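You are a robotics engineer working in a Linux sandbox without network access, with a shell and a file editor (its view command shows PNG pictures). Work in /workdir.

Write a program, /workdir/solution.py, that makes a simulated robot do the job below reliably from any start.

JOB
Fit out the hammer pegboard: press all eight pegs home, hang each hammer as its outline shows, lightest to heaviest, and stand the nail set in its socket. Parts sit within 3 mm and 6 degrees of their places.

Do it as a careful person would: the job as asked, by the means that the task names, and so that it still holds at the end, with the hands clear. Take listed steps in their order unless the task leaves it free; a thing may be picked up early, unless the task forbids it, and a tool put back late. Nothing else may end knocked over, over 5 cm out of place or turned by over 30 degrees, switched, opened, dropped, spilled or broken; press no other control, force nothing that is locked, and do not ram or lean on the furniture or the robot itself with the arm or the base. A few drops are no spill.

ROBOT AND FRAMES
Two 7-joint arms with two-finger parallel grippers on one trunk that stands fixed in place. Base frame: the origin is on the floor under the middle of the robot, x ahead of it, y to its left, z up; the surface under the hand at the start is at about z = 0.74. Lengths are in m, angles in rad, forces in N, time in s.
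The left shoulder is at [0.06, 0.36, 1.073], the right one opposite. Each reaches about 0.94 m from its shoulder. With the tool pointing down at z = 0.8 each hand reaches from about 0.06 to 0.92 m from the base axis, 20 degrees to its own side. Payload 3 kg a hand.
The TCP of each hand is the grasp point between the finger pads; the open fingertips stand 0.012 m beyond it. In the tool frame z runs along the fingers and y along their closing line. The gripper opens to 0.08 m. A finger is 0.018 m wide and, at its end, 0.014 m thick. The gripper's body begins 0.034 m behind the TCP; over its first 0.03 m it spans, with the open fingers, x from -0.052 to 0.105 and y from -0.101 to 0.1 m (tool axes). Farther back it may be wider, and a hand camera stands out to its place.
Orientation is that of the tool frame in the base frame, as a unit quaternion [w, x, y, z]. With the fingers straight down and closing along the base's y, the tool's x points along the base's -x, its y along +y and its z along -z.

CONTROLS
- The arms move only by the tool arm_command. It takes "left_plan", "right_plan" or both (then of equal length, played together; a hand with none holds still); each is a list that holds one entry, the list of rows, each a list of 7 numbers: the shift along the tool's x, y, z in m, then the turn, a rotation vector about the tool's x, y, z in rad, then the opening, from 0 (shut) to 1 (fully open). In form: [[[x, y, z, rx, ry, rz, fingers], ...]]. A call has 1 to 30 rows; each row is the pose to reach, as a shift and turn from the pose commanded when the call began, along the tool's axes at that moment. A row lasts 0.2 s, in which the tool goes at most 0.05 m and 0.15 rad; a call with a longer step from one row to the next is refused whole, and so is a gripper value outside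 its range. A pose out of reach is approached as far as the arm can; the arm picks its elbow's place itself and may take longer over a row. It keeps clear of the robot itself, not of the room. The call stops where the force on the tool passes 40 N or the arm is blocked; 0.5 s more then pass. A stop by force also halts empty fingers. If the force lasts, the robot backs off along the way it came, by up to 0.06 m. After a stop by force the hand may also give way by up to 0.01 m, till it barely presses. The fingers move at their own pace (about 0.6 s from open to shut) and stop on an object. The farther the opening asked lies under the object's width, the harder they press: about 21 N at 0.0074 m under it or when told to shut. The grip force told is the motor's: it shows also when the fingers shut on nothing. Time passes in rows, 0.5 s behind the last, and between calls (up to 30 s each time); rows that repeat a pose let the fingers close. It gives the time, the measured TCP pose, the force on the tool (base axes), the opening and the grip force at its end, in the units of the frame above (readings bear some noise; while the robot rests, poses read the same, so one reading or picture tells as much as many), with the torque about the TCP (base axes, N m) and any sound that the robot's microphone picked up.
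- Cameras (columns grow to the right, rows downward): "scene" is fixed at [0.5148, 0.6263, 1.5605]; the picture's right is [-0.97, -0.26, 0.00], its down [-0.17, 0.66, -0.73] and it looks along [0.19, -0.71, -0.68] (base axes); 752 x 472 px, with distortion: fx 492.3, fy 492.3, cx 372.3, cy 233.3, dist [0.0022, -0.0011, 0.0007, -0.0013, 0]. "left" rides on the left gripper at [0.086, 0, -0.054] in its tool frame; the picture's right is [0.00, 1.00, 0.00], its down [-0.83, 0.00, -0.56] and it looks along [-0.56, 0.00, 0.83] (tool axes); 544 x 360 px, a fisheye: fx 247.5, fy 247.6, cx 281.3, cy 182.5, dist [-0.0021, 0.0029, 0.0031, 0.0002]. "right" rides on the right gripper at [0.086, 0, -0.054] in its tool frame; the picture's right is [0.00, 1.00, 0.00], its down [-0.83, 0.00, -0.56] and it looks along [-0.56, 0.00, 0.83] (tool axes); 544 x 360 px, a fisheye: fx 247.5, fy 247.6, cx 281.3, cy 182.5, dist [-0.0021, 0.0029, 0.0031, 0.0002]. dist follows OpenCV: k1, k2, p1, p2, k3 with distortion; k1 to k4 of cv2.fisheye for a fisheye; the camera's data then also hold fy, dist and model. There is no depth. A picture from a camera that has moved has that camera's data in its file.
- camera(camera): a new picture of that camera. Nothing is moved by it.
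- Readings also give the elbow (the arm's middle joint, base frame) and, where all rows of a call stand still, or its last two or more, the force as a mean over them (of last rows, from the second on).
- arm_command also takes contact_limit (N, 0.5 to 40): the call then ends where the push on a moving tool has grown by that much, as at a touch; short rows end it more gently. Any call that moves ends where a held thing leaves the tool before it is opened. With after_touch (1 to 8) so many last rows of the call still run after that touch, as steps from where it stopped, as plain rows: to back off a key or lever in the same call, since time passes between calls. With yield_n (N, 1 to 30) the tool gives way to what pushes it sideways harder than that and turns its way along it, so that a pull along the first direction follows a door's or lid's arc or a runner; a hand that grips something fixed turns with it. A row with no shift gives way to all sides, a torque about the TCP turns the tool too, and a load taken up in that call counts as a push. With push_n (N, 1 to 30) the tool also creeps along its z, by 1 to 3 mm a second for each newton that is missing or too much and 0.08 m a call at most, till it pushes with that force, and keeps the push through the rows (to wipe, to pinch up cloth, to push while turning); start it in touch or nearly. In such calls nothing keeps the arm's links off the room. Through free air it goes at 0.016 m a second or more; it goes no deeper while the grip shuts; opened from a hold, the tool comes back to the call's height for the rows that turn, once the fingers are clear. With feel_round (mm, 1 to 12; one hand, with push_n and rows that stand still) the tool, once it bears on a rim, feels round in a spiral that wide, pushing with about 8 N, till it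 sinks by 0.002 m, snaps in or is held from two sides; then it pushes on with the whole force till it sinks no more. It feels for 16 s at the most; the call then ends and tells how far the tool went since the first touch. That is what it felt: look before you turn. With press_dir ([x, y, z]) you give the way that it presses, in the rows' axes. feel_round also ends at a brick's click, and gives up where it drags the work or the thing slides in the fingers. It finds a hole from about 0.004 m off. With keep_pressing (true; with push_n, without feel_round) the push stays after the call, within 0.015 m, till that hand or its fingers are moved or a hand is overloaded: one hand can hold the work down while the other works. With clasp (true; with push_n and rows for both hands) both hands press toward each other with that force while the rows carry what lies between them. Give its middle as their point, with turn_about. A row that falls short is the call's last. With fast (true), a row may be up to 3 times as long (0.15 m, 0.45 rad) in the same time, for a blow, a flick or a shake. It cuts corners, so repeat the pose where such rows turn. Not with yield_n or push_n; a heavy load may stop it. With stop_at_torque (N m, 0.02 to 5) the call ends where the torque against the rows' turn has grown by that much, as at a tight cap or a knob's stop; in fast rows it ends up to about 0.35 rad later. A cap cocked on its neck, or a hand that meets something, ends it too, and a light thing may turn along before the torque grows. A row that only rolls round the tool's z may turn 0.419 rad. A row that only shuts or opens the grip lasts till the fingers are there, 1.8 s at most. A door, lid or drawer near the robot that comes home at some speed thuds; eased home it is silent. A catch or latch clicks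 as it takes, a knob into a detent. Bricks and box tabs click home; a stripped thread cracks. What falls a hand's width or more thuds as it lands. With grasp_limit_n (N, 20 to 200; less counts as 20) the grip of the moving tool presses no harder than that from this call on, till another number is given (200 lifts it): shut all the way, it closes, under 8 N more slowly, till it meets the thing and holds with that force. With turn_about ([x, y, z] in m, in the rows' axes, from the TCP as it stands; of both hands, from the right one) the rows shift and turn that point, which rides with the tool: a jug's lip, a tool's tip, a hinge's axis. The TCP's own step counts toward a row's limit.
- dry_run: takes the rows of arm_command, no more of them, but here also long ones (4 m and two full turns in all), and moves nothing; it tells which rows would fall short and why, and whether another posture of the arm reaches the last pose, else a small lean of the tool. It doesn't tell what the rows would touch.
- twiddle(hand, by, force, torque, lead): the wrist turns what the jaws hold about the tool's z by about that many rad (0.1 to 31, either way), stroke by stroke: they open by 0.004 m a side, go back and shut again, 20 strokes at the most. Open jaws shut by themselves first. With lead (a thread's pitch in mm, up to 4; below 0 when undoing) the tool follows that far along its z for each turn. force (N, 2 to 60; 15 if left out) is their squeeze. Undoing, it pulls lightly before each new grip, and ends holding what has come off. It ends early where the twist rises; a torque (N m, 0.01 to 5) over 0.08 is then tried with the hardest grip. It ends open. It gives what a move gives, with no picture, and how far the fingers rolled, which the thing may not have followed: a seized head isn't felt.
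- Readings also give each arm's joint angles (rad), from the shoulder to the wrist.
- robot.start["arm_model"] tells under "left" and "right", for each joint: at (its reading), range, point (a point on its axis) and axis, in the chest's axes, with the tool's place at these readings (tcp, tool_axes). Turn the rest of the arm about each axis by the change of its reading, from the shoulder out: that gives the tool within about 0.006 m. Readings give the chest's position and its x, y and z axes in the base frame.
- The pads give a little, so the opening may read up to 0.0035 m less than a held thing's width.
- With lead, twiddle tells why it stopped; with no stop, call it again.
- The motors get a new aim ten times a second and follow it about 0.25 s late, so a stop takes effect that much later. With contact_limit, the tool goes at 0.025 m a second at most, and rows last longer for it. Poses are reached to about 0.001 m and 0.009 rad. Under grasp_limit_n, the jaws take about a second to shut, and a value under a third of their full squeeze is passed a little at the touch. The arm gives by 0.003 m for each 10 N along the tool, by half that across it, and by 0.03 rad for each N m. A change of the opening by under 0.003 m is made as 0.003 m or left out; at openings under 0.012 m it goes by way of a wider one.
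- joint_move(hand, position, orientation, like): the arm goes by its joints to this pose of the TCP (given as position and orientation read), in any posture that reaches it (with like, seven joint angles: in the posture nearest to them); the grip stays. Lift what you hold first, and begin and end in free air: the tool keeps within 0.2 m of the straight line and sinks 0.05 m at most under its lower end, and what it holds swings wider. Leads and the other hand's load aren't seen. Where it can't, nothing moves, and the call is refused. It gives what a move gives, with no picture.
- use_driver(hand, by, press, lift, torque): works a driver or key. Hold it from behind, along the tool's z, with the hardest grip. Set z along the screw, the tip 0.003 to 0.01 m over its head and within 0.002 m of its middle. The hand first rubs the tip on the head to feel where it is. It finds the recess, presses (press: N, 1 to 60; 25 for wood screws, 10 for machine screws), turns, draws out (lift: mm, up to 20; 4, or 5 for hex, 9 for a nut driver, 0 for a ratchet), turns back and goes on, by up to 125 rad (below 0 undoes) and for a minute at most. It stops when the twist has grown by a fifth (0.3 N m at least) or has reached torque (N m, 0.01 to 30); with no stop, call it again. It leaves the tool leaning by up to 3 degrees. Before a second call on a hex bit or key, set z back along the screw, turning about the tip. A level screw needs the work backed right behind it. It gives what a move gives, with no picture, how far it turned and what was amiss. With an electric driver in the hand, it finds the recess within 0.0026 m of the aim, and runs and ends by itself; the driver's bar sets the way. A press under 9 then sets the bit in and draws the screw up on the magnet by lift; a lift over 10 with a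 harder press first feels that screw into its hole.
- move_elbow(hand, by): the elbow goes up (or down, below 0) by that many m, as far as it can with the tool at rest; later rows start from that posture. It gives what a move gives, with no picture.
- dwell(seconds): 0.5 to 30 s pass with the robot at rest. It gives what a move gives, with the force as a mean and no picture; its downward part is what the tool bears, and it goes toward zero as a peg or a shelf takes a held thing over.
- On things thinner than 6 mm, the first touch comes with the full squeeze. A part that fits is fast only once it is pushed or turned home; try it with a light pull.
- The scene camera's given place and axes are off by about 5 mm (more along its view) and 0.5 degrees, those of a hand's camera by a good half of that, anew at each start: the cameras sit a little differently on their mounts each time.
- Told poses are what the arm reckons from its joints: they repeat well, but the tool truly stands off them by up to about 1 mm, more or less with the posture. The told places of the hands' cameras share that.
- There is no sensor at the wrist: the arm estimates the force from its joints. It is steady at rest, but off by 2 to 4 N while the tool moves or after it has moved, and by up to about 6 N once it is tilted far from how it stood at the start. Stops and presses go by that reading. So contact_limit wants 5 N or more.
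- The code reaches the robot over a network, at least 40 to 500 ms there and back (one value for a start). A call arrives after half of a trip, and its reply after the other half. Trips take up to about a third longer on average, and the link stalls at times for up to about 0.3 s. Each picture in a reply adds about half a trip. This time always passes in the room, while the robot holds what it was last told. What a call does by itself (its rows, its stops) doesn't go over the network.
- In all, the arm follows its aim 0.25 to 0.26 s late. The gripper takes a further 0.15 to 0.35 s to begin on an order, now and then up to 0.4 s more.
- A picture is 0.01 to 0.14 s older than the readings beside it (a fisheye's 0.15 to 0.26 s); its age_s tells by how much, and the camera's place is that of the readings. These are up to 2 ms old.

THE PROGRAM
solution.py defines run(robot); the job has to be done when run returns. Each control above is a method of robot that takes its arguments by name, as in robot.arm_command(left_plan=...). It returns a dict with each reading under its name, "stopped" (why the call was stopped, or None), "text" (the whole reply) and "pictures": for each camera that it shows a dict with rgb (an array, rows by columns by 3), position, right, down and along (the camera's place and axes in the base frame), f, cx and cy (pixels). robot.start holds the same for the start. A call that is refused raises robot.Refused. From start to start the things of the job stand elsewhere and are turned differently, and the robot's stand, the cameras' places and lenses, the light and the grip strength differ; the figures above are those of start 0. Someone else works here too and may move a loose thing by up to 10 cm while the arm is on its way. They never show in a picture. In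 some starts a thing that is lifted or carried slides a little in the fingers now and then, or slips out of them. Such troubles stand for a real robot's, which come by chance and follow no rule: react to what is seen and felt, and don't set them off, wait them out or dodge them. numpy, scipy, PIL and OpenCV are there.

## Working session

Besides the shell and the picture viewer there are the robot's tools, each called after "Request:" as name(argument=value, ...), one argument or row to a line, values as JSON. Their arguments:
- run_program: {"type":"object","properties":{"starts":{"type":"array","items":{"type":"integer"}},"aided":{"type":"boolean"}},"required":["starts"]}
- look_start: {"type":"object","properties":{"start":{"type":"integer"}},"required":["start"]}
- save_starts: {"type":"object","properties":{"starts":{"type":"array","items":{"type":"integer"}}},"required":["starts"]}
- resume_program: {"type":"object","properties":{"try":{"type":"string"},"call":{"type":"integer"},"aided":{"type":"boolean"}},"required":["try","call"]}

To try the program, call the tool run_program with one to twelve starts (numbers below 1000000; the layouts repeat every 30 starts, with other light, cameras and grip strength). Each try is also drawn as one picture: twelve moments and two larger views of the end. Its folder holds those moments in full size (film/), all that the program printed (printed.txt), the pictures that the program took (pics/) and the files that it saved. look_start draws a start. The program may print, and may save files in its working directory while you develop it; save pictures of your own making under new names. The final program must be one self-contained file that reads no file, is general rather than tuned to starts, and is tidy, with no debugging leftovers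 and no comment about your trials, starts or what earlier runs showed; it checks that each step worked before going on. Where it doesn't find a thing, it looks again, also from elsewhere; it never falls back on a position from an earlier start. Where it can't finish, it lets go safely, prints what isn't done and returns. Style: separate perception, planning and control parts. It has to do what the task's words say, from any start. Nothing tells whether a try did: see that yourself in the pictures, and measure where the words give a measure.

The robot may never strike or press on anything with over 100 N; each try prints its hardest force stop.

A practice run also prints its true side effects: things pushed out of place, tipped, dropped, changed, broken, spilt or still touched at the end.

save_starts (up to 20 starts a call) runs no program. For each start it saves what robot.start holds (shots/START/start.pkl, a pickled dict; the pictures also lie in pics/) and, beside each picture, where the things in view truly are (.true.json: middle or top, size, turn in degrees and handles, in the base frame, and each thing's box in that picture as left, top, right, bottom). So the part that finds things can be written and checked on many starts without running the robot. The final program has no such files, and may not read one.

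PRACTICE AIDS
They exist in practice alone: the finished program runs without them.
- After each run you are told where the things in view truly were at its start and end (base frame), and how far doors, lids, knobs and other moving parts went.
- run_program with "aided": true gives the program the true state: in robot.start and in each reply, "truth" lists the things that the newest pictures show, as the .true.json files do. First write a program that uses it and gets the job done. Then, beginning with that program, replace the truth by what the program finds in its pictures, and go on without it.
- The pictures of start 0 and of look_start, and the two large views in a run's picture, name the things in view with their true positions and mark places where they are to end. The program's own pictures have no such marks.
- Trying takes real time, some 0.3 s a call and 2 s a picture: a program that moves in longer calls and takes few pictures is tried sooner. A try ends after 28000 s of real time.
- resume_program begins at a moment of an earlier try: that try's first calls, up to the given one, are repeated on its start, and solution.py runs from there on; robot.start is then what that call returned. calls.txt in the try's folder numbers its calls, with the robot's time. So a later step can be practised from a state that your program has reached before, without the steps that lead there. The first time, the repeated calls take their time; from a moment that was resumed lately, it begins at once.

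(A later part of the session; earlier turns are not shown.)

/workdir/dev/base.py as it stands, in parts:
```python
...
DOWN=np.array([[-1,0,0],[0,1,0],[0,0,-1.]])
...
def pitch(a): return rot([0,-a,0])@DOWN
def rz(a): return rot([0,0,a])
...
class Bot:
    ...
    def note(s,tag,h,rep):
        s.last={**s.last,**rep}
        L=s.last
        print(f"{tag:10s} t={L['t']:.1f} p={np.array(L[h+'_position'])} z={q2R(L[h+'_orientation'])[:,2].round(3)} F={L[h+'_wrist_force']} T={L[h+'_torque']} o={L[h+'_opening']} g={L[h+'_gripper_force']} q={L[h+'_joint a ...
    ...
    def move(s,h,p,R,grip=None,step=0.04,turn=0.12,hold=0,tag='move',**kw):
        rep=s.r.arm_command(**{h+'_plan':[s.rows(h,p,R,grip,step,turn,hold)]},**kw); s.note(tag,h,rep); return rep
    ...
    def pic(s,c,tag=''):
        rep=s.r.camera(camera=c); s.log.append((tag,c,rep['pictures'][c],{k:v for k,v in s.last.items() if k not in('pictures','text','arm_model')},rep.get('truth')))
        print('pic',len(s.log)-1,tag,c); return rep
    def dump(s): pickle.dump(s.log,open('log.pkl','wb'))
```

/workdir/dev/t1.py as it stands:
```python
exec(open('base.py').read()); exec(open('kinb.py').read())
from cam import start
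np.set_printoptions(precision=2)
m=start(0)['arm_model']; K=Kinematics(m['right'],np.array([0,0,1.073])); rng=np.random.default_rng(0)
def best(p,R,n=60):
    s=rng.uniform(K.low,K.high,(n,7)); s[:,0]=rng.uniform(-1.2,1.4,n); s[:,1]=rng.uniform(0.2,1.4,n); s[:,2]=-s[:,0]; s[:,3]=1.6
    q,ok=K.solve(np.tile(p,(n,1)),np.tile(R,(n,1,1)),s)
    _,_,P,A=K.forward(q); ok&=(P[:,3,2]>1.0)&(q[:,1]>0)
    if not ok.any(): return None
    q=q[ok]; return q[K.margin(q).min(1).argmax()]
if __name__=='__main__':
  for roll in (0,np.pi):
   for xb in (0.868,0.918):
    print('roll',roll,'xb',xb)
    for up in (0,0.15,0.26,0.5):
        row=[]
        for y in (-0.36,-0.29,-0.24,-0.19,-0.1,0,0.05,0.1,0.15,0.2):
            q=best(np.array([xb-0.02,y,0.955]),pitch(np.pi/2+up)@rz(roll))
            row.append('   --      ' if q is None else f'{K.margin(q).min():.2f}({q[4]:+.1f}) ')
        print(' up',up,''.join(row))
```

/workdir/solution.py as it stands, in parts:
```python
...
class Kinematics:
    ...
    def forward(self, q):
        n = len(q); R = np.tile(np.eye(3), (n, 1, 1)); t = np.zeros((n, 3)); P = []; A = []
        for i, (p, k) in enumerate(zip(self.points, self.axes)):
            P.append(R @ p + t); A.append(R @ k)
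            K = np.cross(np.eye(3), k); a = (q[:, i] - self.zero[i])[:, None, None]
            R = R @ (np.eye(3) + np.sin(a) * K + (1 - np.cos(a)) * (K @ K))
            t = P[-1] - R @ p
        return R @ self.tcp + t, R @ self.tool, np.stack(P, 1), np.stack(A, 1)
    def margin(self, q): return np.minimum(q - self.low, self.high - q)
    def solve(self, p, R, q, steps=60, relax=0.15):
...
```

```bash
cd /workdir; grep -v "^left_\|^right_\|^chest" runs/006_start0/printed.txt | cut -c1-420 | head -95
```

```text
move       t=2.8 p=[0.3496 0.4999 1.1999] z=[ 0.002 -0.004 -1.   ] F=[-0.5, -0.4, 0.7] T=[0.14, -0.02, 0.0] o=0.08 g=0.1 q=[0.086, -0.826, -0.367, 2.407, -0.264, 1.525, -0.159] stop=None pics=[]
jm         t=5.5 p=[ 0.6215 -0.0887  0.8921] z=[-0.     0.004 -1.   ] F=[-0.1, 0.6, 0.9] T=[-0.05, -0.07, 0.07] o=0.08 g=0.1 q=[1.096, 0.574, -0.7, 1.913, 0.499, 0.833, 0.932] stop=None pics=[]
move       t=6.7 p=[ 0.6227 -0.0894  0.8419] z=[-0.002 -0.004 -1.   ] F=[0.9, 0.7, 0.5] T=[-0.12, 0.15, 0.0] o=0.0276 g=0.0 q=[1.044, 0.665, -0.632, 1.902, 0.555, 0.757, 0.899] stop=None pics=[]
pic 0 prepick right
move       t=8.9 p=[ 0.6217 -0.0889  0.7915] z=[-0.002 -0.004 -1.   ] F=[0.3, 0.9, 0.4] T=[-0.03, 0.07, 0.07] o=0.0276 g=0.0 q=[0.991, 0.759, -0.559, 1.88, 0.613, 0.684, 0.866] stop=None pics=[]
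shut       t=10.9 p=[ 0.6218 -0.0892  0.7926] z=[ 0.003  0.003 -1.   ] F=[0.8, -0.3, 0.9] T=[0.04, 0.06, -0.03] o=0.0096 g=20.7 q=[0.988, 0.752, -0.555, 1.887, 0.618, 0.675, 0.859] stop=None pics=[]
pic 1 gripped right
move       t=12.9 p=[ 0.6221 -0.089   0.8219] z=[ 0.003  0.003 -1.   ] F=[0.6, -0.2, -0.3] T=[0.12, 0.07, 0.03] o=0.0096 g=20.8 q=[1.014, 0.693, -0.59, 1.902, 0.576, 0.714, 0.883] stop=None pics=[]
move       t=14.8 p=[ 0.6211 -0.0884  1.0009] z=[-0.004 -0.    -1.   ] F=[1.8, 0.6, 0.5] T=[-0.11, 0.08, -0.04] o=0.0096 g=21.4 q=[1.152, 0.398, -0.778, 1.854, 0.325, 1.026, 1.033] stop=None pics=[]
pic 2 held right
refused it found no way there; nothing moved
pic 3 far right
move       t=20.2 p=[ 0.8145 -0.1428  1.0078] z=[ 1.     0.003 -0.   ] F=[1.4, -3.7, 3.3] T=[-0.02, 0.36, 0.44] o=0.0096 g=21.2 q=[1.234, 1.707, -1.511, 1.801, 0.185, -0.576, 1.517] stop=None pics=[]
pic 4 pre right
([0.825, -0.144, 1.01], -90.0, 90, [0.997, 1.023])
touch      t=23.1 p=[ 0.8234 -0.1423  1.0091] z=[1.    0.003 0.   ] F=[1.2, -2.6, 2.7] T=[-0.07, 0.4, 0.27] o=0.0096 g=21.0 q=[1.197, 1.621, -1.424, 1.747, 0.286, -0.574, 1.319] stop=stopped in row 7 (right hand): the force on the tool changed by as much as was asked; the commanded pose now lies on the row's line, as far along as the tool got pics=[]
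pic 5 touch right
([0.834, -0.144, 1.01], -90.0, 90, [0.998, 1.023])
feel       t=35.5 p=[ 0.8336 -0.1405  1.0031] z=[ 1.     0.001 -0.   ] F=[0.5, -3.0, 2.8] T=[-0.07, 0.59, 0.37] o=0.0096 g=21.6 q=[1.166, 1.625, -1.41, 1.691, 0.319, -0.557, 1.278] stop=stopped in row 3 (right hand): it sank and bears again, or is held from two sides; the commanded pose is now the measured one pics=[]
t: 35.5 ... ]
right joints allow a turn about the tool's z of: [0.873, -5.061]
the right tool went since the first touch: [0.0102, 0.0018, -0.0057]
stopped in row 3 (right hand): it sank and bears again, or is held from two sides; the commanded pose is now the measured one
pic 6 felt right
([0.842, -0.142, 1.005], -95.0, 93, [0.991, 1.02])
push       t=37.1 p=[ 0.8336 -0.1405  1.0031] z=[ 1.     0.001 -0.   ] F=[-8.4, -3.7, 2.7] T=[-0.06, 0.6, 0.31] o=0.0096 g=21.6 q=[1.164, 1.625, -1.41, 1.689, 0.323, -0.555, 1.278] stop=None pics=[]
([0.842, -0.142, 1.005], -95.0, 93, [0.991, 1.02]) []
push       t=38.2 p=[ 0.834  -0.1403  1.0031] z=[1.    0.003 0.   ] F=[-16.7, -4.0, 3.0] T=[-0.06, 0.58, 0.28] o=0.0096 g=21.2 q=[1.162, 1.627, -1.41, 1.686, 0.323, -0.553, 1.276] stop=None pics=[]
([0.842, -0.142, 1.005], -95.0, 93, [0.991, 1.02]) []
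push       t=39.2 p=[ 0.8371 -0.1403  1.0028] z=[1.    0.003 0.   ] F=[-15.2, -5.4, 4.0] T=[-0.07, 0.55, 0.4] o=0.0094 g=21.3 q=[1.154, 1.628, -1.412, 1.67, 0.326, -0.548, 1.274] stop=None pics=[]
([0.844, -0.142, 1.006], -94.0, 93, [0.992, 1.02]) []
push       t=40.2 p=[ 0.8407 -0.1404  1.0029] z=[1.    0.003 0.   ] F=[-12.6, -4.2, 4.3] T=[0.0, 0.57, 0.2] o=0.0094 g=21.4 q=[1.143, 1.63, -1.414, 1.655, 0.328, -0.541, 1.274] stop=None pics=[]
([0.846, -0.142, 1.006], -94.0, 92, [0.992, 1.02]) []
push       t=41.3 p=[ 0.843  -0.1405  1.003 ] z=[1.    0.003 0.   ] F=[-14.2, -4.1, 4.5] T=[0.01, 0.5, 0.1] o=0.0096 g=20.9 q=[1.134, 1.634, -1.415, 1.641, 0.332, -0.538, 1.272] stop=None pics=[]
([0.848, -0.142, 1.006], -94.0, 92, [0.992, 1.02]) []
push       t=42.3 p=[ 0.8454 -0.1405  1.0031] z=[1.    0.003 0.   ] F=[-17.3, -5.3, 4.3] T=[-0.03, 0.44, 0.21] o=0.0096 g=21.1 q=[1.127, 1.635, -1.417, 1.628, 0.333, -0.532, 1.271] stop=None pics=[]
([0.848, -0.142, 1.007], -93.0, 91, [0.993, 1.02]) []
pic 7 pushed right
([0.848, -0.142, 1.007], -93.0, 91, [0.993, 1.02])
move       t=44.5 p=[ 0.8465 -0.1402  1.0031] z=[ 1.     0.001 -0.   ] F=[-9.5, -3.9, 4.7] T=[-0.03, 0.55, 0.33] o=0.0264 g=0.1 q=[1.126, 1.637, -1.419, 1.625, 0.335, -0.532, 1.271] stop=None pics=[]
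move       t=46.4 p=[ 0.7969 -0.1409  1.0026] z=[ 1.    -0.014  0.   ] F=[1.6, -2.0, 3.5] T=[0.04, 0.46, 0.24] o=0.0264 g=0.1 q=[1.297, 1.723, -1.506, 1.874, 0.19, -0.571, 1.539] stop=None pics=[]
pic 8 released right
([0.848, -0.142, 1.007], -91.0, 91, [0.994, 1.02])
move       t=48.0 p=[ 0.7856 -0.1413  1.004 ] z=[ 1.    -0.025  0.   ] F=[1.7, -2.4, 3.0] T=[0.04, 0.26, 0.27] o=0.0264 g=0.1 q=[1.333, 1.716, -1.496, 1.922, 0.192, -0.572, 1.534] stop=None pics=[]
jm         t=51.0 p=[ 0.622  -0.0412  0.8917] z=[ 0.  0. -1.] F=[1.3, -0.5, 0.3] T=[0.01, 0.16, -0.02] o=0.0264 g=0.1 q=[1.11, 0.628, -0.665, 1.815, 0.494, 0.871, 1.007] stop=None pics=[]
move       t=52.3 p=[ 0.622  -0.0414  0.8426] z=[-0.004  0.002 -1.   ] F=[0.6, -0.9, 1.1] T=[0.05, 0.07, 0.02] o=0.0264 g=0.0 q=[1.066, 0.71, -0.606, 1.81, 0.55, 0.798, 0.984] stop=None pics=[]
pic 9 prepick right
move       t=54.4 p=[ 0.6224 -0.0406  0.7917] z=[ 0.003  0.003 -1.   ] F=[0.0, 0.1, 1.1] T=[-0.05, 0.03, 0.09] o=0.0264 g=0.0 q=[1.019, 0.799, -0.539, 1.791, 0.599, 0.714, 0.948] stop=None pics=[]
shut       t=56.5 p=[ 0.6223 -0.0406  0.7917] z=[-0.002 -0.004 -1.   ] F=[1.2, -0.4, 0.8] T=[-0.03, 0.06, 0.11] o=0.0096 g=21.2 q=[1.021, 0.805, -0.543, 1.784, 0.592, 0.726, 0.956] stop=None pics=[]
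pic 10 gripped right
move       t=58.6 p=[ 0.6212 -0.0412  0.8222] z=[-0.002 -0.004 -1.   ] F=[0.7, 1.1, 0.6] T=[-0.21, 0.13, -0.01] o=0.0096 g=20.6 q=[1.045, 0.742, -0.574, 1.806, 0.557, 0.763, 0.983] stop=None pics=[]
move       t=60.5 p=[ 0.6194 -0.0418  1.0011] z=[ 0.004 -0.002 -1.   ] F=[1.4, -0.1, 0.2] T=[0.09, 0.09, -0.05] o=0.0096 g=21.1 q=[1.173, 0.457, -0.749, 1.77, 0.349, 1.051, 1.096] stop=None pics=[]
pic 11 held right
refused it found no way there; nothing moved
pic 12 far right
move       t=65.7 p=[ 0.8154 -0.0937  1.0023] z=[1.    0.005 0.002] F=[1.0, -3.3, 2.4] T=[0.11, 0.51, 0.35] o=0.0096 g=21.1 q=[1.183, 1.431, -1.148, 1.625, 0.661, -0.569, 1.497] stop=None pics=[]
pic 13 pre right
([0.825, -0.095, 1.003], -91.0, 91, [0.994, 1.013])
touch      t=68.5 p=[ 0.8241 -0.0944  1.0017] z=[ 1.     0.004 -0.002] F=[0.8, -2.9, 3.1] T=[-0.04, 0.53, 0.38] o=0.0096 g=21.3 q=[1.159, 1.445, -1.152, 1.583, 0.668, -0.552, 1.492] stop=stopped in row 7 (right hand): the force on the tool changed by as much as was asked; the commanded pose now lies on the row's line, as far along as the tool got pics=[]
pic 14 touch right
([0.834, -0.096, 1.003], -91.0, 91, [0.994, 1.013])
feel       t=84.4 p=[ 0.8365 -0.0902  0.9989] z=[ 1.    -0.004 -0.006] F=[0.9, -4.1, 3.6] T=[-0.04, 0.51, 0.42] o=0.0096 g=21.4 q=[1.129, 1.471, -1.152, 1.503, 0.73, -0.506, 1.435] stop=stopped in row 3 (right hand): it sank and bears again, or is held from two sides; the commanded pose is now the measured one pics=[]
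t: 84.4 ... right_elbow: [0.264, -0.1051, 1.0709]
right joints allow a turn about the tool's z of: [0.873, -5.934]
the right tool went since the first touch: [0.0122, 0.004, -0.0029]
stopped in row 3 (right hand): it sank and bears again, or is held from two sides; the commanded pose is now the measured one
pic 15 felt right
([0.844, -0.092, 1.0], -92.0, 91, [0.989, 1.012])
push       t=85.9 p=[ 0.8365 -0.0901  0.9989] z=[ 1.    -0.007 -0.006] F=[-8.5, -4.9, 4.1] T=[-0.04, 0.51, 0.37] o=0.0096 g=20.6 q=[1.129, 1.473, -1.154, 1.501, 0.735, -0.504, 1.433] stop=None pics=[]
([0.844, -0.092, 1.0], -92.0, 91, [0.989, 1.012]) []
push       t=87.0 p=[ 0.8369 -0.09    0.9987] z=[ 1.    -0.007 -0.006] F=[-16.7, -5.8, 4.2] T=[-0.02, 0.48, 0.35] o=0.0096 g=21.1 q=[1.127, 1.477, -1.155, 1.496, 0.738, -0.503, 1.431] stop=None pics=[]
([0.844, -0.092, 1.0], -93.0, 91, [0.988, 1.012]) []
push       t=88.0 p=[ 0.8397 -0.0893  0.998 ] z=[ 1.    -0.006 -0.007] F=[-16.1, -5.5, 3.5] T=[-0.09, 0.41, 0.31] o=0.0096 g=21.4 q=[1.119, 1.485, -1.159, 1.478, 0.744, -0.494, 1.429] stop=None pics=[]
([0.844, -0.092, 1.0], -93.0, 92, [0.988, 1.012]) []
push       t=89.1 p=[ 0.843  -0.0894  0.9978] z=[ 1.    -0.007 -0.009] F=[-12.6, -3.3, 2.7] T=[-0.05, 0.46, 0.2] o=0.0096 g=21.2 q=[1.11, 1.489, -1.162, 1.461, 0.745, -0.485, 1.429] stop=None pics=[]
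([0.846, -0.092, 1.0], -93.0, 91, [0.989, 1.012]) []
push       t=90.1 p=[ 0.8457 -0.0893  0.9979] z=[ 1.    -0.007 -0.006] F=[-14.5, -4.4, 3.3] T=[0.0, 0.36, 0.14] o=0.0096 g=20.6 q=[1.103, 1.499, -1.168, 1.445, 0.754, -0.478, 1.428] stop=None pics=[]
([0.848, -0.092, 1.0], -93.0, 91, [0.989, 1.012]) []
push       t=91.2 p=[ 0.846  -0.0892  0.9979] z=[ 1.    -0.007 -0.008] F=[-23.1, -6.2, 2.2] T=[-0.01, 0.36, 0.11] o=0.0096 g=20.8 q=[1.103, 1.499, -1.168, 1.443, 0.756, -0.475, 1.426] stop=None pics=[]
([0.848, -0.092, 1.0], -93.0, 91, [0.989, 1.012]) []
pic 16 pushed right
([0.848, -0.092, 1.0], -93.0, 91, [0.989, 1.012])
move       t=93.3 p=[ 0.8464 -0.0892  0.9987] z=[1.    0.003 0.001] F=[-17.6, -6.3, 3.0] T=[-0.05, 0.36, 0.41] o=0.0264 g=0.0 q=[1.094, 1.497, -1.162, 1.438, 0.747, -0.494, 1.429] stop=None pics=[]
move       t=95.2 p=[ 0.7918 -0.0904  0.9976] z=[ 1.     0.003 -0.   ] F=[2.2, -3.4, 3.5] T=[0.15, 0.4, 0.4] o=0.0264 g=0.0 q=[1.276, 1.464, -1.199, 1.74, 0.628, -0.572, 1.613] stop=None pics=[]
pic 17 released right
([0.848, -0.093, 1.001], -91.0, 91, [0.99, 1.012])
move       t=97.3 p=[ 0.6796 -0.0914  1.0024] z=[ 1.    -0.018  0.006] F=[1.7, -2.3, 2.8] T=[-0.03, 0.35, 0.21] o=0.0264 g=0.0 q=[1.669, 1.59, -1.351, 2.22, 0.417, -0.572, 2.051] stop=None pics=[]
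jm         t=100.2 p=[ 0.6639 -0.0894  0.8922] z=[ 0.139 -0.147 -0.979] F=[0.2, 1.0, 0.5] T=[-0.11, 0.06, -0.07] o=0.0264 g=0.1 q=[1.129, 0.691, -0.752, 1.813, 0.367, 0.768, 1.052] stop=None pics=[]
move       t=101.5 p=[ 0.6644 -0.0877  0.842 ] z=[ 0.138 -0.14  -0.981] F=[0.7, 0.6, 0.5] T=[-0.09, -0.01, -0.05] o=0.0264 g=0.0 q=[1.075, 0.773, -0.681, 1.801, 0.419, 0.689, 1.033] stop=None pics=[]
pic 18 prepick right
move       t=103.6 p=[ 0.6639 -0.0897  0.7922] z=[ 0.137 -0.141 -0.981] F=[1.0, 1.7, 0.7] T=[-0.23, 0.05, -0.01] o=0.0264 g=0.1 q=[1.026, 0.86, -0.618, 1.78, 0.459, 0.62, 1.03] stop=None pics=[]
shut       t=105.7 p=[ 0.6639 -0.0888  0.792 ] z=[ 0.138 -0.138 -0.981] F=[1.9, 0.5, 1.4] T=[-0.15, 0.01, 0.02] o=0.0096 g=20.7 q=[1.026, 0.859, -0.616, 1.782, 0.457, 0.616, 1.023] stop=None pics=[]
pic 19 gripped right
move       t=107.8 p=[ 0.6638 -0.0888  0.8212] z=[ 0.137 -0.149 -0.979] F=[1.0, 0.8, 1.0] T=[-0.09, 0.05, -0.07] o=0.0096 g=20.9 q=[1.058, 0.808, -0.654, 1.798, 0.422, 0.658, 1.045] stop=None pics=[]
move       t=109.6 p=[ 0.6199 -0.0897  0.9999] z=[ 0.138 -0.144 -0.98 ] F=[1.5, 0.9, 0.7] T=[-0.28, 0.25, -0.08] o=0.0096 g=20.9 q=[1.342, 0.415, -0.927, 1.929, 0.175, 0.901, 1.157] stop=None pics=[]
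```

```bash
cd /workdir; cat > dev/e4.py <<'EOF'
rng=np.random.default_rng(0)
def thing(rep,name):
    c=[t for t in rep['truth'] if name in t['name']]
    return c[0] if c else None
def show(rep,name):
    t=thing(rep,name); print('   ',t and (t['centre'],t['yaw'],t['tilt'],t['foot_top_z']))
def run(robot):
    b=Bot(robot); h='left'; last=robot.start
    b.move('right',(0.35,-0.5,1.2),DOWN)
    for name,L,off,tests in [('white',0.24,-0.002,[(0.07,None),(0.07,60),(0.07,200),(0.055,200),(0.09,200)]),('black',0.258,-0.002,[(0.07,200),(0.09,200)]),]:
      for s,lim in tests:
        t=thing(b.pic('scene'),name); a=np.radians(t['yaw']+90); u=np.array([np.cos(a),np.sin(a),0]); v=np.array([-u[1],u[0],0])
        P=np.array(t['centre'])+u*(L/2-s)-v*off; P[2]=0.7565
        R=rz(a)@pitch(0.2); print('TEST',name,s,lim)
        b.move(h,P+[0,0,0.1],R,grip=0.6); b.move(h,P,R,step=0.02)
        b.move(h,P,R,grip=0,hold=9,tag='shut',**({'grasp_limit_n':lim} if lim else {})); show(b.pic(h,'shut'),name)
        b.move(h,P+[0,0,0.04],R,step=0.005,hold=3,tag='lift'); show(b.pic(h,'lift'),name)
        rep=robot.dwell(seconds=5); b.note('dwell',h,rep); show(b.pic(h,'lift'),name)
        b.move(h,P+[0,0,0.001],R,step=0.005); b.move(h,P+[0,0,0.001],R,grip=0.6,hold=3); b.move(h,P+[0,0,0.1],R)
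    b.dump()
EOF
cat dev/base.py dev/kinb.py dev/e4.py > solution.py
```

```text
(no output)
```

Request:
run_program(
  starts=[3],
  aided=true,
)

```text
start 3: the program ran to its end; ended at 130 s after 85 calls; force stops 10, the hardest at 58 N; side effects: none; picture: runs/007_start3/film.png
truly, at the start (base frame, m): yellow tack hammer middle [0.665, -0.128, 0.748], turned -97.0 degrees; green curved claw hammer middle [0.704, -0.27, 0.751], turned -94.0 degrees; black straight claw hammer middle [0.674, 0.234, 0.752], turned -94.0 degrees; white cross peen hammer middle [0.655, 0.098, 0.753], turned -88.0 degrees; nail set middle [0.684, -0.384, 0.756], turned -90.0 degrees; hammer peg middle [0.622, 0.009, 0.782], turned -90.0 degrees; hammer peg middle [0.622, -0.039, 0.782], turned -90.0 degrees; hammer peg middle [0.664, 0.009, 0.782], turned -90.0 degrees; hammer peg middle [0.664, -0.039, 0.782], turned -90.0 degrees; hammer peg middle [0.706, 0.009, 0.782], turned -90.0 degrees; hammer peg middle [0.706, -0.039, 0.782], turned -90.0 degrees; hammer peg middle [0.748, 0.009, 0.782], turned -90.0 degrees; hammer peg middle [0.748, -0.039, 0.782], turned -90.0 degrees
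truly, at the end (base frame, m): yellow tack hammer middle [0.665, -0.128, 0.748], turned -97.0 degrees; green curved claw hammer middle [0.704, -0.27, 0.751], turned -94.0 degrees; black straight claw hammer middle [0.674, 0.235, 0.752], turned -95.0 degrees; white cross peen hammer middle [0.653, 0.087, 0.753], turned -84.0 degrees; nail set middle [0.684, -0.384, 0.756], turned -90.0 degrees; hammer peg middle [0.622, 0.009, 0.782], turned -90.0 degrees; hammer peg middle [0.622, -0.039, 0.782], turned -90.0 degrees; hammer peg middle [0.664, 0.009, 0.782], turned -93.0 degrees; hammer peg middle [0.664, -0.039, 0.782], turned -90.0 degrees; hammer peg middle [0.706, 0.009, 0.782], turned -91.0 degrees; hammer peg middle [0.706, -0.039, 0.782], turned -90.0 degrees; hammer peg middle [0.748, 0.009, 0.782], turned -90.0 degrees; hammer peg middle [0.748, -0.039, 0.782], turned -90.0 degrees
 pics=[]
pic 23 lift left
    ([0.675, 0.234, 0.793], -94.0, 90, [0.778, 0.808])
move       t=107.3 p=[0.7335 0.2311 0.7576] z=[ 0.194 -0.018 -0.981] F=[0.0, -1.8, -5.5] T=[0.12, 0.22, -0.03] o=0.0207 g=42.0 q=[0.126, 0.824, 0.061, 1.766, -0.166, 0.36, 0.244] stop=None pics=[]
move       t=109.5 p=[0.7326 0.232  0.7565] z=[ 0.203 -0.012 -0.979] F=[-0.6, -2.7, 1.1] T=[0.16, -0.04, 0.01] o=0.0477 g=0.0 q=[0.131, 0.824, 0.052, 1.773, -0.176, 0.346, 0.244] stop=None pics=[]
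move       t=110.7 p=[0.7332 0.2326 0.8561] z=[ 0.201 -0.011 -0.98 ] F=[-0.6, -1.7, 0.5] T=[0.17, -0.08, -0.01] o=0.0477 g=0.0 q=[0.112, 0.613, 0.08, 1.836, -0.147, 0.497, 0.227] stop=None pics=[]
pic 24  scene
TEST black 0.09 200
move       t=111.8 p=[0.712  0.2337 0.8568] z=[ 0.2   -0.022 -0.98 ] F=[-1.5, -0.9, 0.7] T=[0.01, -0.06, -0.07] o=0.0477 g=0.0 q=[0.098, 0.562, 0.094, 1.927, -0.141, 0.456, 0.208] stop=None pics=[]
move       t=113.6 p=[0.7132 0.2352 0.7567] z=[ 0.197 -0.014 -0.98 ] F=[-2.3, -0.8, 0.9] T=[0.03, -0.13, 0.03] o=0.0477 g=0.0 q=[0.134, 0.782, 0.047, 1.855, -0.171, 0.311, 0.236] stop=None pics=[]
shut       t=116.2 p=[0.7128 0.2344 0.7571] z=[ 0.195 -0.015 -0.981] F=[-1.6, 0.3, 0.9] T=[0.11, -0.26, 0.0] o=0.0203 g=41.8 q=[0.133, 0.782, 0.051, 1.855, -0.173, 0.316, 0.229] stop=None pics=[]
pic 25 shut left
    ([0.674, 0.236, 0.752], -95.0, 90, [0.737, 0.766])
lift       t=119.2 p=[0.7133 0.2356 0.7956] z=[ 0.192 -0.022 -0.981] F=[-1.4, -2.6, -3.6] T=[0.28, 0.1, 0.0] o=0.0203 g=42.0 q=[0.112, 0.695, 0.073, 1.888, -0.155, 0.368, 0.215] stop=None pics=[]
pic 26 lift left
    ([0.675, 0.236, 0.798], -95.0, 104, [0.753, 0.843])
dwell      t=125.1 p=[0.7133 0.2356 0.7961] z=[ 0.192 -0.022 -0.981] F=[-1.5, -2.5, -3.9] T=[0.27, 0.1, 0.01] o=0.0203 g=42.2 q=[0.112, 0.693, 0.073, 1.89, -0.155, 0.37, 0.215] stop=None pics=[]
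pic 27 lift left
    ([0.675, 0.236, 0.799], -95.0, 104, [0.754, 0.844])
move       t=127.5 p=[0.7129 0.2342 0.7585] z=[ 0.208 -0.019 -0.978] F=[-2.8, -1.1, -0.6] T=[0.16, -0.26, 0.26] o=0.0203 g=42.2 q=[0.138, 0.777, 0.044, 1.866, -0.169, 0.293, 0.241] stop=None pics=[]
move       t=129.0 p=[0.7131 0.2341 0.7562] z=[ 0.193 -0.018 -0.981] F=[-1.4, -1.5, 0.8] T=[0.14, -0.09, 0.14] o=0.0483 g=0.1 q=[0.131, 0.784, 0.054, 1.852, -0.166, 0.318, 0.229] stop=None pics=[]
move       t=130.2 p=[0.7126 0.2349 0.8571] z=[ 0.199 -0.009 -0.98 ] F=[-0.1, -1.6, -0.2] T=[0.12, -0.01, 0.06] o=0.0483 g=0.1 q=[0.115, 0.562, 0.075, 1.922, -0.147, 0.464, 0.211] stop=None pics=[]
```

```bash
cd /workdir; grep -v "^left_\|^right_\|^chest\|^move\|^pic" runs/007_start3/printed.txt | cut -c1-150 | head -95
```

```text
TEST white 0.07 None
shut       t=8.1 p=[0.7111 0.0972 0.7772] z=[ 0.227 -0.107 -0.968] F=[-1.9, -1.0, 1.8] T=[0.05, -0.06, 0.06] o=0.0236 g=5.8 q=[0.244, 0.815, 0.134, 1.
    ([0.655, 0.099, 0.753], -88.0, 89, [0.733, 0.774])
lift       t=10.5 p=[0.7049 0.1023 0.7967] z=[ 0.202  0.038 -0.979] F=[-1.0, -1.8, 1.5] T=[0.17, 0.0, 0.06] o=0.0 g=32.1 q=[0.37, 0.763, 0.017, 1.737,
    ([0.655, 0.099, 0.753], -88.0, 89, [0.733, 0.774])
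dwell      t=16.4 p=[0.7049 0.1023 0.7967] z=[ 0.202  0.038 -0.979] F=[-1.1, -1.9, 1.4] T=[0.18, -0.01, 0.06] o=0.0 g=32.5 q=[0.37, 0.763, 0.017, 1.73
    ([0.655, 0.099, 0.753], -88.0, 89, [0.733, 0.774])
TEST white 0.07 60
shut       t=24.8 p=[0.7084 0.0956 0.7767] z=[ 0.228 -0.095 -0.969] F=[-2.4, -2.3, -0.7] T=[0.21, -0.16, -0.01] o=0.0473 g=1.1 q=[0.271, 0.812, 0.112,
    ([0.653, 0.093, 0.753], -86.0, 89, [0.733, 0.774])
lift       t=27.3 p=[0.7039 0.1054 0.7961] z=[ 0.206  0.032 -0.978] F=[-2.5, -0.7, 0.6] T=[0.06, -0.19, -0.13] o=0.0 g=29.0 q=[0.372, 0.757, 0.01, 1.7
    ([0.653, 0.093, 0.753], -86.0, 89, [0.733, 0.774])
dwell      t=33.1 p=[0.7039 0.1054 0.7962] z=[ 0.206  0.032 -0.978] F=[-2.7, -1.0, 0.7] T=[0.09, -0.2, -0.14] o=0.0 g=29.5 q=[0.372, 0.757, 0.01, 1.75
    ([0.653, 0.093, 0.753], -86.0, 89, [0.733, 0.774])
TEST white 0.07 200
shut       t=42.0 p=[0.708  0.0932 0.7773] z=[ 0.233 -0.106 -0.967] F=[-1.0, -1.2, 1.7] T=[0.22, 0.04, 0.05] o=0.0163 g=6.1 q=[0.278, 0.81, 0.108, 1.7
    ([0.653, 0.092, 0.753], -86.0, 89, [0.733, 0.774])
lift       t=44.4 p=[0.7022 0.0974 0.7962] z=[ 0.195  0.047 -0.98 ] F=[-1.1, -0.8, 0.7] T=[0.08, 0.03, -0.04] o=0.0 g=32.7 q=[0.407, 0.764, -0.01, 1.7
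    ([0.653, 0.092, 0.753], -86.0, 89, [0.733, 0.774])
dwell      t=50.2 p=[0.7022 0.0973 0.7962] z=[ 0.195  0.047 -0.98 ] F=[-1.2, -0.8, 0.7] T=[0.06, 0.0, -0.05] o=0.0 g=32.2 q=[0.407, 0.764, -0.01, 1.73
    ([0.653, 0.092, 0.753], -86.0, 89, [0.733, 0.774])
TEST white 0.055 200
shut       t=58.8 p=[0.724  0.0895 0.7801] z=[ 0.219 -0.085 -0.972] F=[-1.2, -2.2, 0.0] T=[0.18, -0.18, -0.02] o=0.0343 g=6.0 q=[0.298, 0.841, 0.091, 
    ([0.653, 0.087, 0.753], -84.0, 89, [0.733, 0.774])
lift       t=61.0 p=[0.7175 0.0981 0.7965] z=[ 0.203  0.043 -0.978] F=[-2.2, -0.6, -0.2] T=[-0.04, -0.29, 0.0] o=0.0 g=21.6 q=[0.398, 0.794, -0.012, 1
    ([0.653, 0.087, 0.753], -84.0, 89, [0.733, 0.774])
dwell      t=66.9 p=[0.7175 0.098  0.7965] z=[ 0.203  0.043 -0.978] F=[-2.2, -0.7, -0.1] T=[-0.02, -0.29, 0.0] o=0.0 g=21.4 q=[0.398, 0.794, -0.012, 1
    ([0.653, 0.087, 0.753], -84.0, 89, [0.733, 0.774])
TEST white 0.09 200
shut       t=75.5 p=[0.6896 0.0843 0.7794] z=[ 0.207 -0.08  -0.975] F=[-2.0, -3.2, -0.3] T=[0.19, -0.12, 0.02] o=0.0583 g=0.0 q=[0.33, 0.777, 0.079, 1
    ([0.653, 0.087, 0.753], -84.0, 89, [0.733, 0.774])
lift       t=78.0 p=[0.6828 0.0954 0.7967] z=[ 0.201  0.035 -0.979] F=[-1.1, -0.8, -1.4] T=[0.06, -0.14, -0.02] o=0.0 g=33.1 q=[0.428, 0.721, -0.023, 
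    ([0.653, 0.087, 0.753], -84.0, 89, [0.733, 0.774])
dwell      t=83.8 p=[0.6827 0.0953 0.7967] z=[ 0.201  0.035 -0.979] F=[-1.2, -1.0, -1.4] T=[0.08, -0.15, -0.02] o=0.0 g=32.6 q=[0.428, 0.721, -0.023, 
    ([0.653, 0.087, 0.753], -84.0, 89, [0.733, 0.774])
TEST black 0.07 200
shut       t=95.7 p=[0.7327 0.2325 0.7561] z=[ 0.197 -0.015 -0.98 ] F=[-1.2, -2.8, -0.2] T=[0.17, 0.05, 0.01] o=0.0207 g=42.3 q=[0.126, 0.826, 0.058, 
    ([0.675, 0.235, 0.752], -94.0, 90, [0.737, 0.766])
lift       t=99.0 p=[0.733  0.2316 0.7974] z=[ 0.199 -0.009 -0.98 ] F=[-3.0, -0.5, -5.5] T=[0.03, -0.09, -0.08] o=0.0207 g=42.0 q=[0.126, 0.733, 0.061
    ([0.675, 0.234, 0.793], -94.0, 90, [0.778, 0.808])
dwell      t=104.8 p=[0.733  0.2316 0.7974] z=[ 0.199 -0.009 -0.98 ] F=[-2.9, -0.4, -5.7] T=[0.02, -0.09, -0.09] o=0.0207 g=42.0 q=[0.126, 0.733, 0.06
    ([0.675, 0.234, 0.793], -94.0, 90, [0.778, 0.808])
TEST black 0.09 200
shut       t=116.2 p=[0.7128 0.2344 0.7571] z=[ 0.195 -0.015 -0.981] F=[-1.6, 0.3, 0.9] T=[0.11, -0.26, 0.0] o=0.0203 g=41.8 q=[0.133, 0.782, 0.051, 1
    ([0.674, 0.236, 0.752], -95.0, 90, [0.737, 0.766])
lift       t=119.2 p=[0.7133 0.2356 0.7956] z=[ 0.192 -0.022 -0.981] F=[-1.4, -2.6, -3.6] T=[0.28, 0.1, 0.0] o=0.0203 g=42.0 q=[0.112, 0.695, 0.073, 1
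    ([0.675, 0.236, 0.798], -95.0, 104, [0.753, 0.843])
dwell      t=125.1 p=[0.7133 0.2356 0.7961] z=[ 0.192 -0.022 -0.981] F=[-1.5, -2.5, -3.9] T=[0.27, 0.1, 0.01] o=0.0203 g=42.2 q=[0.112, 0.693, 0.073, 
    ([0.675, 0.236, 0.799], -95.0, 104, [0.754, 0.844])
```

```bash
cd /workdir; cat > dev/e5.py <<'EOF'
def run(robot):
    r=robot.arm_command(left_plan=[[[0,0,0,0,0,0,0]]*8],right_plan=[[[0,0,0,0,0,0,0]]*8])
    r2=robot.dwell(seconds=1)
    print('grip',r['left_gripper_force'],r['right_gripper_force'],r2['left_gripper_force'],r2['right_gripper_force'],r['left_opening'],r['t'],r2['t'])
EOF
cat dev/e5.py > solution.py
cd dev; cat > t2.py <<'EOF'
exec(open('t1.py').read().split("if __name__")[0])
def branches(p,R,n=120):
    s=rng.uniform(K.low,K.high,(n,7)); s[:,0]=rng.uniform(-1.2,1.4,n); s[:,1]=rng.uniform(0.2,1.4,n); s[:,2]=-s[:,0]; s[:,3]=1.6
    q,ok=K.solve(np.tile(p,(n,1)),np.tile(R,(n,1,1)),s,steps=40)
    _,_,P,A=K.forward(q); ok&=(P[:,3,2]>1.0)&(q[:,1]>0); q=q[ok]; m=K.margin(q).min(1)
    for lo,hi in((-3,-1.5),(-1.5,1.5),(1.5,3)):
        k=np.where((q[:,4]>lo)&(q[:,4]<hi))[0]
        if len(k): i=k[m[k].argmax()]; print('    ',q[i],m[i].round(2),np.linalg.svd(np.concatenate([np.cross(K.forward(q[i:i+1])[3][0],p-K.forward(q[i:i+1])[2][0]),0.3*K.forward(q[i:i+1])[3][0]],1))[1][-1].round(3))
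for p in [(0.72,-0.3,0.757),(0.72,-0.15,0.757),(0.82,-0.15,0.757),(0.78,0.1,0.757),(0.8,0.2,0.757)]:
    print('pick',p); branches(np.array(p),pitch(0.58)@rz(np.pi))
for p in [(0.85,-0.29,0.955),(0.85,-0.19,0.955),(0.85,-0.07,0.955),(0.9,-0.07,0.955),(0.9,0.05,0.955)]:
    print('hang',p); branches(np.array(p),pitch(0.6+np.pi/2)@rz(np.pi))
EOF
python3 t2.py
```

```text
pick (0.72, -0.3, 0.757)
     [-0.52  0.93  0.55  1.8  -1.95  0.29 -1.56] 0.8 0.063
     [ 0.24  0.83 -0.18  2.03 -0.17 -0.29 -2.81] 0.29 0.088
     [ 0.43  0.89 -0.2   1.7   1.97 -0.03  1.51] 0.54 0.031
pick (0.72, -0.15, 0.757)
     [-0.03  0.89  0.29  1.71 -1.69  0.28 -1.44] 0.84 0.062
     [ 0.35  0.87 -0.16  1.71 -1.43  0.03 -1.44] 0.61 0.036
     [ 0.43  1.04  0.06  1.33  2.23 -0.37  1.25] 0.2 0.044
pick (0.82, -0.15, 0.757)
     [-0.2   1.2   0.6   1.32 -1.54  0.48 -1.9 ] 0.52 0.085
     [ 0.27  1.07 -0.06  1.41 -0.7   0.13 -2.21] 0.66 0.077
pick (0.78, 0.1, 0.757)
     [ 0.63  1.35 -0.08  0.84 -0.53  0.53 -2.11] 0.38 0.052
pick (0.8, 0.2, 0.757)
hang (0.85, -0.29, 0.955)
     [ 0.84  1.25 -0.86  1.61 -2.38  1.36  0.4 ] 0.48 0.146
     [-0.68  1.33  0.95  1.62  2.46  1.41 -0.61] 0.4 0.148
hang (0.85, -0.19, 0.955)
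     [ 0.88  1.21 -0.77  1.52 -2.34  1.34  0.22] 0.52 0.137
     [-0.52  1.4   0.99  1.54  2.51  1.44 -0.73] 0.33 0.142
hang (0.85, -0.07, 0.955)
     [ 0.88  1.24 -0.64  1.3  -2.28  1.3  -0.03] 0.49 0.114
     [-0.27  1.49  1.03  1.33  2.56  1.44 -0.83] 0.23 0.118
hang (0.9, -0.07, 0.955)
     [ 0.71  1.37 -0.58  0.95 -2.31  1.19 -0.13] 0.36 0.071
     [-0.11  1.57  1.02  0.97  2.56  1.28 -0.73] 0.16 0.072
hang (0.9, 0.05, 0.955)
```

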